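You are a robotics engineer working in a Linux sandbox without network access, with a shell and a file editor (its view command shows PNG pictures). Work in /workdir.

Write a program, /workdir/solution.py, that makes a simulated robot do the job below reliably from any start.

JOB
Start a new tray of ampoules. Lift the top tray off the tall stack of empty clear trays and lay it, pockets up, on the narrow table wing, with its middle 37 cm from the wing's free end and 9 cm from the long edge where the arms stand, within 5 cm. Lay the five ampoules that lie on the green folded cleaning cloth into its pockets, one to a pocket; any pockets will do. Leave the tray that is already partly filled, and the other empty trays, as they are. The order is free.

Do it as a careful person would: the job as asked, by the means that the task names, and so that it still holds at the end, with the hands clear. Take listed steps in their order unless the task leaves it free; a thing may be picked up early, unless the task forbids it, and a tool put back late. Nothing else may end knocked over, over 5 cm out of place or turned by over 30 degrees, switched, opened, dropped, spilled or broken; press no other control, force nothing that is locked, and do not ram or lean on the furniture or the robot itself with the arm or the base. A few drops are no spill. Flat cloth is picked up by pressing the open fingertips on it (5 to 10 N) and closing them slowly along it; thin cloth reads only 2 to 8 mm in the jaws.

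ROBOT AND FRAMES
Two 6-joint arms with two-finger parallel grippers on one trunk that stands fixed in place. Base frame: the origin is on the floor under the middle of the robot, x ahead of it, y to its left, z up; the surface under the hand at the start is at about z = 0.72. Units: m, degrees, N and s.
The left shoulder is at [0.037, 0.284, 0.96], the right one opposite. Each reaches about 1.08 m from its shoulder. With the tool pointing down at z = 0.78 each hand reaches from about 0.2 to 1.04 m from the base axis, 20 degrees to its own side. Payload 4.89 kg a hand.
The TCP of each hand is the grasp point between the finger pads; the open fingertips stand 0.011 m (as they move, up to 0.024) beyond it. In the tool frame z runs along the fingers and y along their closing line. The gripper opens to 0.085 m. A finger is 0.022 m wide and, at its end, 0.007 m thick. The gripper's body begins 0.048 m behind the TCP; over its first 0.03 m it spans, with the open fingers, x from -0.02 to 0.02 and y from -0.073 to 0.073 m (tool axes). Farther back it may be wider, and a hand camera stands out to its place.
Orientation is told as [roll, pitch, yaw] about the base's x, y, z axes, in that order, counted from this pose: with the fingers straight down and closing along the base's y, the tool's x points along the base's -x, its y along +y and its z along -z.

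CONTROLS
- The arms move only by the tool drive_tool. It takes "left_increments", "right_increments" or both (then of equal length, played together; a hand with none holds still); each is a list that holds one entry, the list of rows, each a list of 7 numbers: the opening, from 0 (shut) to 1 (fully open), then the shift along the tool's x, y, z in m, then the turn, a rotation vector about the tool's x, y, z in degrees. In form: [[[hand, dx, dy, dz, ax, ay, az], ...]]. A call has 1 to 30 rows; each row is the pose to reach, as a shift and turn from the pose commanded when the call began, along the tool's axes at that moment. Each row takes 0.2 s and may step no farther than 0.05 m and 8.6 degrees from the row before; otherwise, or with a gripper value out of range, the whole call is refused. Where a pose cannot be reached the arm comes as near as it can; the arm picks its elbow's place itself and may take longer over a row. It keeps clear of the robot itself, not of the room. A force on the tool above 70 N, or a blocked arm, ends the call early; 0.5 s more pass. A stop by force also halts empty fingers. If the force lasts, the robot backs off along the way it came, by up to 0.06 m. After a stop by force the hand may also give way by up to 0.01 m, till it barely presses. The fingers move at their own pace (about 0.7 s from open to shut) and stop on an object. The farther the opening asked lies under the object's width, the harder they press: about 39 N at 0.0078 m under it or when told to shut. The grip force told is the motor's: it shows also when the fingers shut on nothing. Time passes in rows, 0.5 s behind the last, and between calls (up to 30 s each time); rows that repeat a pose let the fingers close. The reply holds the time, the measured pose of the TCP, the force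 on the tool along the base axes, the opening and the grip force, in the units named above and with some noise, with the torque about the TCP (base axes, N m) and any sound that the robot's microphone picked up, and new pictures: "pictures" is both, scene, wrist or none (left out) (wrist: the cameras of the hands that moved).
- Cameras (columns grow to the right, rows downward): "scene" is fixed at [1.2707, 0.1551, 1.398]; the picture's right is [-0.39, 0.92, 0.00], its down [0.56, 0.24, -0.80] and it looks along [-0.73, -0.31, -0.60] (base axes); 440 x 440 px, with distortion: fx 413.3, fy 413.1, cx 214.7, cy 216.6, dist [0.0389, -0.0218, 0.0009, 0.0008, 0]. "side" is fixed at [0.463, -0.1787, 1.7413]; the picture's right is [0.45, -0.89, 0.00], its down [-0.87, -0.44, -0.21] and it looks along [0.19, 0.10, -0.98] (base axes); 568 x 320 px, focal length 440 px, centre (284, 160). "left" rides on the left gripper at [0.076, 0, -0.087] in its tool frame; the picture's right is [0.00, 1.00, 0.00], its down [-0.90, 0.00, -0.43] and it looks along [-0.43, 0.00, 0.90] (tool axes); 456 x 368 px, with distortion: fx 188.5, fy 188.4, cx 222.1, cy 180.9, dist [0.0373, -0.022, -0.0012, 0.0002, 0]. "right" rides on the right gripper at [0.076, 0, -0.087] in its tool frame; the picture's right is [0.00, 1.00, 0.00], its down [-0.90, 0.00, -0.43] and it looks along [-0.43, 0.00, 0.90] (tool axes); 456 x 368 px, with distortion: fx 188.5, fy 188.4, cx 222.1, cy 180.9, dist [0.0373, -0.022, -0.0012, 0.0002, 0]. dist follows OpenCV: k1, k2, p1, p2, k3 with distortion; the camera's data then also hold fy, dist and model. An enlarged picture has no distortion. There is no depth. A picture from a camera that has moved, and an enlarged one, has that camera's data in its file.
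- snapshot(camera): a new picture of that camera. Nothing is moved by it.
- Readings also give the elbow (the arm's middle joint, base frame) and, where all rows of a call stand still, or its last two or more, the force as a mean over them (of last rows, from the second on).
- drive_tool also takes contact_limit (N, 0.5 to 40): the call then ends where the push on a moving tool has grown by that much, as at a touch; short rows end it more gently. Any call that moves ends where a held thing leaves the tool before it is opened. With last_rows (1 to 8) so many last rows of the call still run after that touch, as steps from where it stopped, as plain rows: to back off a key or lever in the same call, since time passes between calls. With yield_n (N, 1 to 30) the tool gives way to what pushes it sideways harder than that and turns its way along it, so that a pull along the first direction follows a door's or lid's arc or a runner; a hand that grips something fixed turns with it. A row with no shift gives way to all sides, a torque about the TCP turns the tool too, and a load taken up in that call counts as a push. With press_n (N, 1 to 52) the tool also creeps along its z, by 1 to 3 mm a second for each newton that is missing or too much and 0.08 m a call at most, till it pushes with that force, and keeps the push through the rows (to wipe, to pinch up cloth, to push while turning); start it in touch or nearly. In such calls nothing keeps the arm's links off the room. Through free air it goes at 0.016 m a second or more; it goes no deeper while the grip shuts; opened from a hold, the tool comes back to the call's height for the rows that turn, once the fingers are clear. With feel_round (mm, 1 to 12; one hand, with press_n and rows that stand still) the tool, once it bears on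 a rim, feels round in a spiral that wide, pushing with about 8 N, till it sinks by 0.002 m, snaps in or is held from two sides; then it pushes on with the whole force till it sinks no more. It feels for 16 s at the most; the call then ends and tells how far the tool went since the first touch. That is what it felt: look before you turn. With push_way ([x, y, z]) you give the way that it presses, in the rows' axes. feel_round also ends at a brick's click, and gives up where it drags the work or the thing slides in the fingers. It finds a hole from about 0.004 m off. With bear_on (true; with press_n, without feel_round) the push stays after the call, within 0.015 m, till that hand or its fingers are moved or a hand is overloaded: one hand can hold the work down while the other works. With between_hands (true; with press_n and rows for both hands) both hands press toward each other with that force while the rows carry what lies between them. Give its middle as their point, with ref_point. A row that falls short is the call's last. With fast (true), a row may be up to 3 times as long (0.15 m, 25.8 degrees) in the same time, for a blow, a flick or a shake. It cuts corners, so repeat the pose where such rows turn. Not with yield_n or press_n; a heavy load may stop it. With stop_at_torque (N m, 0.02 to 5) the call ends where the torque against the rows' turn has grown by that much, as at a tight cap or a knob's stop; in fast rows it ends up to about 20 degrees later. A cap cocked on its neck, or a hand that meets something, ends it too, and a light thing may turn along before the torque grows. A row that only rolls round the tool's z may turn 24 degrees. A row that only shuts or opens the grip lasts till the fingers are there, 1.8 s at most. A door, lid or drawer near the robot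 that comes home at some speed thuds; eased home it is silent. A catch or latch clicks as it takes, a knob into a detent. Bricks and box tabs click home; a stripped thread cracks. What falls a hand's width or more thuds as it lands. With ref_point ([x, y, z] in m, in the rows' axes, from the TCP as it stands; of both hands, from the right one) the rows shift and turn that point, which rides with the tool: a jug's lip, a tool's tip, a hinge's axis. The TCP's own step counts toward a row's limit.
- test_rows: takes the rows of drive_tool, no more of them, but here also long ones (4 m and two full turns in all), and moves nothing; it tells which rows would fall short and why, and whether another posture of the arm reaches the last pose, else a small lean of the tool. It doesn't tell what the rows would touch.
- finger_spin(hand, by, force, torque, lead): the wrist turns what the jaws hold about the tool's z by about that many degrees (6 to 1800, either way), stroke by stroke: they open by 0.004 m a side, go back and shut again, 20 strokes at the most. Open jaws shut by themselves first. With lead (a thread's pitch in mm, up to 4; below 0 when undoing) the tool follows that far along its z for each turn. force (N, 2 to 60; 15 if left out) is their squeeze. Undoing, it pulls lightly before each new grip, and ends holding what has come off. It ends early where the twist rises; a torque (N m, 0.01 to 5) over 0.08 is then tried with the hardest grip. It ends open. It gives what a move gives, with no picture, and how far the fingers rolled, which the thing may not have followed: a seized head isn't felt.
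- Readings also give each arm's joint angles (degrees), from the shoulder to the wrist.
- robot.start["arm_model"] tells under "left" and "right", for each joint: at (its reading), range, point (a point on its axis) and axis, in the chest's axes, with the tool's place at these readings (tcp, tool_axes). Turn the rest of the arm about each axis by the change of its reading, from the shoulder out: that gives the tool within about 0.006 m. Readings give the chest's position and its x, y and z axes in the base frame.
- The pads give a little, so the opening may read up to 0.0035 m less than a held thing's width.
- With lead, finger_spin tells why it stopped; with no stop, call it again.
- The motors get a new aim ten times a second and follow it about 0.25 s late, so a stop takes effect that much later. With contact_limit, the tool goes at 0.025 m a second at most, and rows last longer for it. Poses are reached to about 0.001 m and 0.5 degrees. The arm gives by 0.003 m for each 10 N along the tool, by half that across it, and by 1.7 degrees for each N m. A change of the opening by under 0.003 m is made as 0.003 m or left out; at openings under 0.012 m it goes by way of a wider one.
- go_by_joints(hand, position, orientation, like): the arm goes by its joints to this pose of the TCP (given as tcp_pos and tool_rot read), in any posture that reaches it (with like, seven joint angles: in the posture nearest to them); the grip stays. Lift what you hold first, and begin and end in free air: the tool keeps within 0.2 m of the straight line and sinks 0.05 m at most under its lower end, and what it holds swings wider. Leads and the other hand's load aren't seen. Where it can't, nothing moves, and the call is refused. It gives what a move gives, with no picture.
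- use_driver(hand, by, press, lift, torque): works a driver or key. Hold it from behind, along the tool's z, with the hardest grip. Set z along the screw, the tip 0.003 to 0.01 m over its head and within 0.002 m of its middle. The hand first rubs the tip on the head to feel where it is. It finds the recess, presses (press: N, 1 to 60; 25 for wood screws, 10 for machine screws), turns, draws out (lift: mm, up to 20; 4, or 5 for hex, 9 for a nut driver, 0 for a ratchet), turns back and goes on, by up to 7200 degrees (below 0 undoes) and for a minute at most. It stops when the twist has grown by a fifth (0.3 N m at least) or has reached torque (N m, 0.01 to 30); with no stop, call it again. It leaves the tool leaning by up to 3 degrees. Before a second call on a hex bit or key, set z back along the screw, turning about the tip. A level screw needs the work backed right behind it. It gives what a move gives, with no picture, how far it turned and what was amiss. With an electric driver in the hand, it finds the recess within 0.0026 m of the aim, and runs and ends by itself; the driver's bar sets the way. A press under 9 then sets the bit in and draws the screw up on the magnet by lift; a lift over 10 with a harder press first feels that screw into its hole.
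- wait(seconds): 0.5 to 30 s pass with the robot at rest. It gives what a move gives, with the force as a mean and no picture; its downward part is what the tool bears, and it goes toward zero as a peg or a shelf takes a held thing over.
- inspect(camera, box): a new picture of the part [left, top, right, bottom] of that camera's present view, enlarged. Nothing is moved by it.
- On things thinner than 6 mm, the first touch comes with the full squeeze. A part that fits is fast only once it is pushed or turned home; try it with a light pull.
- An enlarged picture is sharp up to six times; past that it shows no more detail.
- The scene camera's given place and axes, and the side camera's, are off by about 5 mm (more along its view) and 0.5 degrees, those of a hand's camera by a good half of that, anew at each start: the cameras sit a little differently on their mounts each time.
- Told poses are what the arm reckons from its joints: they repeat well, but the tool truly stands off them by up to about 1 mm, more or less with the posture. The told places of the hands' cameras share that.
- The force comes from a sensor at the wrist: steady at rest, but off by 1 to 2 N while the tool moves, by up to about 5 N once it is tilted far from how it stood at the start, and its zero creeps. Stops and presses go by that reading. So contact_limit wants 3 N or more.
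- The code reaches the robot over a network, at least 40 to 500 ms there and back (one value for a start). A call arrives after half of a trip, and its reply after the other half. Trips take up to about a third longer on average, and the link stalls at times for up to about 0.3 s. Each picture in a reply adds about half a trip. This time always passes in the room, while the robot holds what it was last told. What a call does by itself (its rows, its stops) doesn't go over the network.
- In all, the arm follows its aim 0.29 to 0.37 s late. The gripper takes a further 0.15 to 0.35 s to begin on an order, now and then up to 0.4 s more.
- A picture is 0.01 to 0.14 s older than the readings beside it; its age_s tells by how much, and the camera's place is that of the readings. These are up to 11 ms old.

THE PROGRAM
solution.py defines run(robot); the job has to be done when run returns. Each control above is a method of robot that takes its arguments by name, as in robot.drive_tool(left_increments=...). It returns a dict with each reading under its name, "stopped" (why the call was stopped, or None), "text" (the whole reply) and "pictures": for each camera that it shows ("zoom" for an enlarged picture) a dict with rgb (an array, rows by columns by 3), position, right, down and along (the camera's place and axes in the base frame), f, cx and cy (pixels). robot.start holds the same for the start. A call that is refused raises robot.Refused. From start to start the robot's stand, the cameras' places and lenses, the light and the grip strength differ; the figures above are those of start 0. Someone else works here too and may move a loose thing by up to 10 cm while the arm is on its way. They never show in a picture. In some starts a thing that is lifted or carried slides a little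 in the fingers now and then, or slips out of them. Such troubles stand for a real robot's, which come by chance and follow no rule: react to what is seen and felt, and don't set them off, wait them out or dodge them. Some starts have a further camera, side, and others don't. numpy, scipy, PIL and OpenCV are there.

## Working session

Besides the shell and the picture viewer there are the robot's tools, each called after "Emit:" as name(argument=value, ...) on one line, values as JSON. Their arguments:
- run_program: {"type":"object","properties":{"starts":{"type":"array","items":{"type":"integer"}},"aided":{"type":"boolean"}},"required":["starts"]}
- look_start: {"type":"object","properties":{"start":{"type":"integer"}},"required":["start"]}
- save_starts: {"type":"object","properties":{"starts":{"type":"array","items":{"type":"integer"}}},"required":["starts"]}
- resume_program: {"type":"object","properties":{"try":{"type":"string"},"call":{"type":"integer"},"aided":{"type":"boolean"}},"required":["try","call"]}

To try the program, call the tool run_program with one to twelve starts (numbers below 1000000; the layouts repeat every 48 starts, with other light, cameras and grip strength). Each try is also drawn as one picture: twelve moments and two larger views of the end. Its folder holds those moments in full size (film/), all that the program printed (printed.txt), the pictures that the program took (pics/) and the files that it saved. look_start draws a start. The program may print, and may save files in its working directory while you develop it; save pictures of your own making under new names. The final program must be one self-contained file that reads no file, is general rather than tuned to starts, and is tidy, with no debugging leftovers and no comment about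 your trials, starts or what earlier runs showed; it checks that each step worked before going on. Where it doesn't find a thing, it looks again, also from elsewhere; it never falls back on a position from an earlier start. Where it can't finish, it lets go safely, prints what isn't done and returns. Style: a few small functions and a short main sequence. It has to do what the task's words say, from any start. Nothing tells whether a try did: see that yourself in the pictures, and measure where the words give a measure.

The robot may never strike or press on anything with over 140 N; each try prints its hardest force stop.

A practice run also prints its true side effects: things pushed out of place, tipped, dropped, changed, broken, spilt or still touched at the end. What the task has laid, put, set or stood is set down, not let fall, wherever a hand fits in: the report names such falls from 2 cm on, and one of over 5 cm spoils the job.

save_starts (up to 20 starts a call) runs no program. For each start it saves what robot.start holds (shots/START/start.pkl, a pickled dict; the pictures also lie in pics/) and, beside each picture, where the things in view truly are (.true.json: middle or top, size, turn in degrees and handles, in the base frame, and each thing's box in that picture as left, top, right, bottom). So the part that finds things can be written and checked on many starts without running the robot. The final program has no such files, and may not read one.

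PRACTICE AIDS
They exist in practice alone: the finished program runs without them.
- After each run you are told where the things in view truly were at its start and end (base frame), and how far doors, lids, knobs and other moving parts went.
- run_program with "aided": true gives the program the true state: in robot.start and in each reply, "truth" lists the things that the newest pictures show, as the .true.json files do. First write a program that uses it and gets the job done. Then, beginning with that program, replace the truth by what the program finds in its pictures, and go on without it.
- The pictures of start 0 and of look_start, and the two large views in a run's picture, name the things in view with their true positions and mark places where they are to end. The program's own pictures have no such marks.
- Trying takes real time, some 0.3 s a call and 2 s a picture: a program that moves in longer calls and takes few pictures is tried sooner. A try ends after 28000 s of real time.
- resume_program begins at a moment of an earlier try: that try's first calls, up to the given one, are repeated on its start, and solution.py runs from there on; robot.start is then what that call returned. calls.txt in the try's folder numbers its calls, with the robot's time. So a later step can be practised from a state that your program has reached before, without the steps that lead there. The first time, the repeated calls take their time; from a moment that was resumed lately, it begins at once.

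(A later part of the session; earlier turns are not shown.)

```bash
cd /workdir && sed -n 420,763p solution.py
```

```text
        if self.holds() and self.move(*poses, step=30):
            self.read(self.robot.wait(seconds=1))
            self.set_down()
        return self.holds()

    def set_down(self):
        if self.holds():
            self.lower(self.aim.at_height(TABLE + 20))
            self.move(opening=min(85, self.width + 10), rest=2)

    def picture(self, target, half_x, half_y):
        """An enlarged view of a rectangle round the target, from where the hand is."""
        whole = self.robot.start["pictures"][self.side]
        corners = target.place([(i * half_x, j * half_y, 0) for i in (-1, 1) for j in (-1, 1)])
        corners = (self.pose @ self.mount).local(corners)
        pixels = [whole["cx"], whole["cy"]] + whole["f"] * corners[:, :2] / np.maximum(corners[:, 2:], 1)
        size = np.array(whole["rgb"].shape[1::-1])
        box = [*np.clip(pixels.min(0), 0, size - 40), *np.clip(pixels.max(0), 40, size)]
        picture = self.robot.inspect(camera=self.side, box=[int(v) for v in box])["pictures"]["zoom"]
        return View(picture, told_camera(picture) @ self.told_mount.inverse() @ self.mount)

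    def look(self, target, eye, half_x, half_y, yaw=0):
        """The same, from an eye point in the target's frame and with the fingers out of the way."""
        hand = target.turned(z=yaw)
        self.travel(Pose(target.place(eye) - hand.R @ self.mount.pos, hand.R), opening=85)
        return self.picture(target, half_x, half_y)

    def calibrate(self, bare):
        """Find how the camera really sits, from its own open fingertips seen against bare wood."""
        for y in (0, 60, -60):
            self.travel(bare.shifted(-50, y, 90), opening=85)
            view = self.picture(self.pose.shifted(z=-5), 28, 64)
            fingers, agreement = fit([view], finger_outline, self.pose, [4, 4, 4, 0.4, 0.4, 0.4], 14)
            if agreement > 0.85:
                self.mount = fingers.inverse() @ view.camera
                return
        raise Unfinished(f"the {self.side} camera does not show its fingers clearly")


def told_camera(picture):
    return Pose(1000 * np.array(picture["position"]), np.array([picture[k] for k in ("right", "down", "along")]).T)


def steps_between(a, b, step):
    """Poses from a to b; turning by way of roll, pitch and yaw never winds the wrist past its rear."""
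    start, end = (Rotation.from_matrix(p.R).as_euler("xyz", degrees=True) for p in (a, b))
    n = int(np.ceil(max(np.linalg.norm(b.pos - a.pos) / step, np.abs(end - start).sum() / min(8, step / 3)) - 0.01))
    return [Pose(a.pos + t * (b.pos - a.pos), roll_pitch_yaw(start + t * (end - start)))
            for t in np.linspace(0, 1, n + 1)[1:]]


def as_row(change):
    to_tool = np.array([-1, 1, -1])
    shift, rotation = change.pos / 1000, Rotation.from_matrix(change.R).as_rotvec(degrees=True)
    return (to_tool * [shift, rotation]).ravel().tolist()


# ---------------------------------------------------------------- finding things

def find_wing(hand):
    for x, y in ((620, 150), (520, 250), (700, 50), (480, 100)):
        corner = wing_corner(hand.look(level([x, y, TABLE]), (-76, 0, 490), 900, 900))
        if corner is not None:
            return corner
    raise Unfinished("the wing's free end was not found")


def overviews(hand, wing):
    """Views of the whole wing, each from another place."""
    for x, y in ((-50, -20), (-90, 60), (-70, -100)):
        yield hand.look(wing.shifted(200, -320), (x, y, 420), 210, 330)


def gap(tray, thing):
    """How far the thing's middle lies outside the tray's rim; below zero inside it."""
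    return np.max(np.abs(tray.local(thing.pos)[:2]) - np.array([TRAY_WIDTH, TRAY_LENGTH]) / 2)


def look_at_tray(hand, spot, others):
    """The tray at or near the spot that is none of the others, and the views of it."""
    spot = spot.levelled()
    spot = spot.turned(z=180) if spot.R[0, 0] < 0 else spot
    views = [hand.look(spot, (x, 26, 172), 80, 110, yaw=-90) for x in (-55, 30)]
    return measure_tray(views, spot, others), views


def barest_lane(view, goal, stack):
    """A place in line with the goal from which a tray can cross to the stack over bare wood."""
    across, along, _ = goal.local(stack.pos)

    def merit(y):
        return bareness([view], goal.shifted(across / 2 - 40, y), across / 2, TRAY_LENGTH / 2) - abs(y - along) / 3000

    return goal.shifted(y=max(range(-100, 101, 5), key=merit))


def survey(hand, wing, goal):
    """The site, the top tray of the tall stack and the views of that tray."""
    for view in overviews(hand, wing):
        stack, cloth = patch_pose(view, wing, bluest, 40), patch_pose(view, wing, green, 20)
        if stack is None or cloth is None:
            continue
        top, views = look_at_tray(hand, stack.shifted(z=15), [])
        if top is not None and top.pos[2] > TABLE + 25:
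            flat = spot_trays([view], wing.shifted(200, -320), 320, [9])
            others = [top.shifted(z=-TRAY_HEIGHT), *(tray.shifted(z=2) for tray in flat if tray.apart(top) > 40)]
            return Site(wing, goal, barest_lane(view, goal, top), cloth, others), top, views
    raise Unfinished("the tall stack and the green cloth were not found")


def likely_places(hand, site, spot):
    """The spot, then all that looks like a tray where none is known to be."""
    yield spot
    for view in overviews(hand, site.wing):
        places = spot_trays([view], site.wing.shifted(200, -320), 320, [9, 25], least=0.35)
        yield from (place for place in sorted(places, key=spot.apart) if min(map(place.apart, site.others)) > 30)


def find_tray(hand, site, spot):
    """The new tray and the views of it, sought at the spot, then all over the wing, then askew on its stack."""
    for place in likely_places(hand, site, spot):
        tray, views = look_at_tray(hand, place, site.others)
        if tray is not None:
            return tray, views
    top = site.others[0].shifted(z=TRAY_HEIGHT - 1)
    if spot.apart(top) < 150:
        views = [hand.look(top.levelled(), (x, 50, 260), 100, 140, yaw=-90) for x in (-25, 5)]
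        found = search(views, rate_overhang, [top.turned(z=yaw) for yaw in range(-30, 31, 2)], 60, 80, 1, 0.05)
        if found:
            return found[0], views
    raise Unfinished("the new tray was not found again")


def look_closely(hand, spot, half_x, half_y):
    return [hand.look(spot, eye, half_x, half_y) for eye in ((-10, 20, 150), (-70, -20, 150))]


def find_ampoule(hand, site, tray):
    """The loose ampoule nearest to the tray, sought on the cloth first and then all over the wing."""
    def loose(ampoule):
        x, y, _ = site.wing.local(ampoule.pos)
        return 0 < x < 400 and -620 < y < 0 and all(gap(one, ampoule) > 0 for one in [tray, *site.others])

    for place in [site.cloth, *(site.wing.shifted(x, y) for x in (110, 280) for y in (-130, -310, -490))]:
        place = level(place.pos).at_height(TABLE + 20)
        view = hand.look(place, (-45, 0, 250), 130, 140)
        spots = spot_ampoules([view], place, 170, [10, 28])
        for spot in sorted(filter(loose, spots), key=tray.apart):
            spot = level(spot.pos).at_height(TABLE + 20)
            views = look_closely(hand, spot, 45, 45)
            found = list(filter(loose, measure_ampoules(views, guess_ampoules(views, spot, 40))))
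            if found:
                return min(found, key=spot.apart)
    raise Unfinished("no more loose ampoules were found")


def look_into_tray(hand, tray):
    """The tray as it lies now and the ampoules on it; None for the tray if it is no longer there."""
    views = look_closely(hand, tray.levelled(), 50, 90)
    tray, agreement = fit(views, tray_outline, tray, [10, 10, 1, 0.1, 0.1, 10], 8)
    if agreement < 0.75:
        return None, []
    guesses = [guess for guess in guess_ampoules(views, tray, 85) if gap(tray, guess) < 15]
    ampoules = measure_ampoules(views, guesses + [tray.shifted(SEAT, y) for y in POCKETS])
    return tray, [ampoule for ampoule in ampoules if gap(tray, ampoule) < 3]


# ---------------------------------------------------------------- the tray

def tray_grip(site, tray, views):
    """The hand's pose on the tray's rim, as near its middle as there is room for both fingers; else None."""
    def is_free(place):
        return site.wing.local(place.pos)[0] < 22 or bareness(views, place, 11, 18) > 0.9

    on_stack, steep = tray.pos[2] > site.others[0].pos[2], abs(tray.R[2, 0]) > 0.35
    for y in sorted(range(-45, 46, 5), key=abs):
        if on_stack or not steep and is_free(tray.shifted(-46, y)) and is_free(tray.shifted(46, y)):
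            return level([0, y, 14], -90 if tray.R[0, 0] > 0 else 90)
    return None


def move_tray(hand, site, tray, grip):
    """Take the tray by its rim and lay it on the goal; returns where it is likely to be now."""
    if hand.reach(tray @ grip, opening=70):
        hand.move(opening=54, rest=2)
    high = max(one.pos[2] for one in [tray, *site.others] if one.apart(tray) < 130) + 12
    route = [site.goal.shifted(z=23), site.goal.shifted(z=16)]
    if tray.apart(site.goal) > 120:
        route[:0] = site.lane.shifted(0.65 * site.lane.local(tray.pos)[0]).at_height(high), site.lane.shifted(z=40)
    if hand.carry(tray.at_height(high) @ grip) and hand.carry(*(pose @ grip for pose in route)):
        hand.lower(site.goal.shifted(z=TRAY_HEIGHT - 3) @ grip)
    spot = hand.pose @ grip.inverse()
    hand.move(opening=70, rest=2)
    hand.rise()
    return spot.at_height(TABLE + 20)


def push_clear(hand, site, tray):
    """Push a tray that leans or is hemmed in along its length, towards the lane; returns where it went."""
    line = tray.levelled().shifted(-12 * tray.R[2, 0]).at_height(TABLE + FINGER + 3)
    line = line.turned(z=180) if line.R[0, 0] < 0 else line
    way = -np.copysign(1, site.lane.local(tray.pos)[1])
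    hand.push(line.shifted(y=-way * (TRAY_LENGTH / 2 + 20)), line.shifted(y=-way * 25))
    return line.shifted(y=way * 50).at_height(TABLE + 20)


def lies_at(tray, goal, margin):
    flat = tray.R[2, 2] > 0.997 and tray.pos[2] < TABLE + 11
    return flat and tray.apart(goal) < margin and tray.R[:, 0] @ goal.R[:, 0] > 0.7


def lay_tray(hand, site, tray, views):
    """Bring the tray to the goal, as often as it takes; returns it and the views of it lying there."""
    for _ in range(10):
        grip = tray_grip(site, tray, views)
        spot = push_clear(hand, site, tray) if grip is None else move_tray(hand, site, tray, grip)
        tray, views = find_tray(hand, site, spot)
        if lies_at(tray, site.goal, 15):
            return tray, views
    raise Unfinished("the new tray does not lie at its place")


def start_tray(hand, site, tray, views):
    """Lay the top tray at the goal with its pockets' neck ends pointing away from the arms."""
    for _ in range(3):
        tray, views = lay_tray(hand, site, tray, views)
        if necks_ahead(views, tray):
            return tray
        tray = tray.turned(z=180)
    raise Unfinished("it is unclear which way the new tray's pockets point")


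# ---------------------------------------------------------------- the ampoules

def in_pocket(tray, ampoule):
    x, y, z = tray.local(ampoule.pos)
    along, slant, _ = ampoule.R[:, 0] @ tray.R
    return abs(x) < 20 and np.abs(POCKETS - y).min() < 3 and z < 4.5 and along > 0 and abs(slant) < 0.12


def is_seated(tray, ampoule):
    x, _, z = tray.local(ampoule.pos)
    return in_pocket(tray, ampoule) and abs(x - SEAT) + z < 2.25 and abs(ampoule.R[2, 0]) < 0.085


def free_pocket(tray, ampoules):
    """The first pocket with room for the fingers on both sides, or else the roomiest."""
    taken = [tray.local(ampoule.pos)[1] for ampoule in ampoules]
    return max(POCKETS, key=lambda y: min([22, *np.abs(np.subtract(taken, y))]))


def make_room(hand, site, ampoule, tray):
    """Roll a hemmed-in ampoule off a tray's rim, draw the cloth away from it, or push it out lengthwise."""
    room, side = min((gap(one, hand.aim.shifted(y=15 * side)), side)
                     for one in [tray, *site.others] for side in (-1, 1))
    if room < 18:
        hand.move(hand.aim.shifted(y=-20 * side), step=4)
    elif ampoule.pos[2] < TABLE + 12 and ampoule.apart(site.cloth) < 125:
        hand.move(hand.aim.shifted(y=np.copysign(20, hand.aim.local(site.cloth.pos)[1]), z=-1.5), step=4)
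    else:
        hand.rise()
        line = ampoule.levelled().shifted(z=FINGER - 3)
        if not hand.push(line.shifted(-40), line.shifted(5)):
            hand.push(line.shifted(40), line.shifted(-5))


def take_ampoule(hand, site, ampoule, tray):
    """Grip its body so that its foot will hang lower; if the fingers meet something else, only make room."""
    grip = ampoule.shifted(-7).levelled().turned(y=10).shifted(z=FINGER - 3)
    if gap(tray, ampoule) < 3:
        grip = grip.at_height(max(grip.pos[2], tray.pos[2] + FINGER + 1.5))
    if hand.reach(grip, opening=23):
        hand.move(opening=4, rest=2)
        if hand.width < 12.5:
            return
        hand.move(opening=max(23, hand.width + 5), rest=2)
    make_room(hand, site, ampoule, tray)


def move_ampoule(hand, site, ampoule, tray, pocket):
    """Dip the ampoule's foot into the pocket, draw it back against the pocket's end and let it lie down."""
    def over(tray, x):
        return tray.levelled().shifted(SEAT + x - held.pos[0], pocket - held.pos[1], FINGER + 2.2)

    take_ampoule(hand, site, ampoule, tray)
    held, high = hand.pose.inverse() @ ampoule, TABLE + 62
    if hand.carry(hand.aim.at_height(high)) and hand.carry(over(tray, 4).at_height(high)):
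        tray, agreement = fit([hand.picture(tray, 45, 85)], tray_outline, tray, [10, 10, 1, 0.1, 0.1, 10], 8)
        if agreement < 0.65:
            hand.carry((ampoule @ held.inverse()).at_height(high))
            hand.set_down()
        elif hand.carry(over(tray, 4).at_height(high), over(tray, 4).shifted(z=10)):
            hand.lower(over(tray, 4))
            hand.move(over(tray, -3).at_height(hand.aim.pos[2]), step=2)
    hand.move(opening=max(hand.opening, 16), rest=2)
    hand.rise()


def nudge(hand, ampoule, tray):
    """Push an ampoule that rests on an end of its pocket along with shut fingers, till it drops in."""
    x, y, _ = tray.local(ampoule.pos)
    side = np.sign(x - SEAT)
    hand.push(*(tray.levelled().shifted(at, y, FINGER + 2.2).turned(z=-90) for at in (x + 36 * side, SEAT + 30 * side)))


def fill_tray(left, right, site, tray):
    """Look into the tray and put one thing right, till it lies at the goal with all ampoules seated."""
    for _ in range(4 * AMPOULES):
        seen, ampoules = look_into_tray(left, tray)
        if seen is None or not lies_at(seen, site.goal, 30):
            tray, views = find_tray(right, site, tray)
            if not lies_at(tray, site.goal, 25):
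                tray, _ = lay_tray(right, site, tray, views)
            continue
        tray, askew = seen, [ampoule for ampoule in ampoules if not is_seated(seen, ampoule)]
        if len(ampoules) >= AMPOULES and not askew:
            return
        ampoule = askew[0] if askew else find_ampoule(left, site, tray)
        if in_pocket(tray, ampoule):
            nudge(left, ampoule, tray)
        else:
            move_ampoule(left, site, ampoule, tray, free_pocket(tray, [a for a in ampoules if a is not ampoule]))
    raise Unfinished("not all five ampoules lie in pockets")


def run(robot):
    left, right = Hand(robot, "left"), Hand(robot, "right")
    left.other, right.other = right, left
    undone = "laying and filling the new tray"
    try:
        wing = find_wing(left)
        goal = wing.shifted(FROM_LONG_EDGE, -FROM_FREE_END)
        left.calibrate(goal)
        right.calibrate(goal)
        site, top, views = survey(right, wing, goal)
        tray = start_tray(right, site, top, views)
        undone = "filling the new tray"
        fill_tray(left, right, site, tray)
        print("Done: the new tray lies at its place with five ampoules in its pockets.")
    except (Unfinished, robot.Refused) as why:
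        print(f"Not done: {undone}; {why}.")
    for hand in (left, right):
        hand.set_down()
        hand.park()
```

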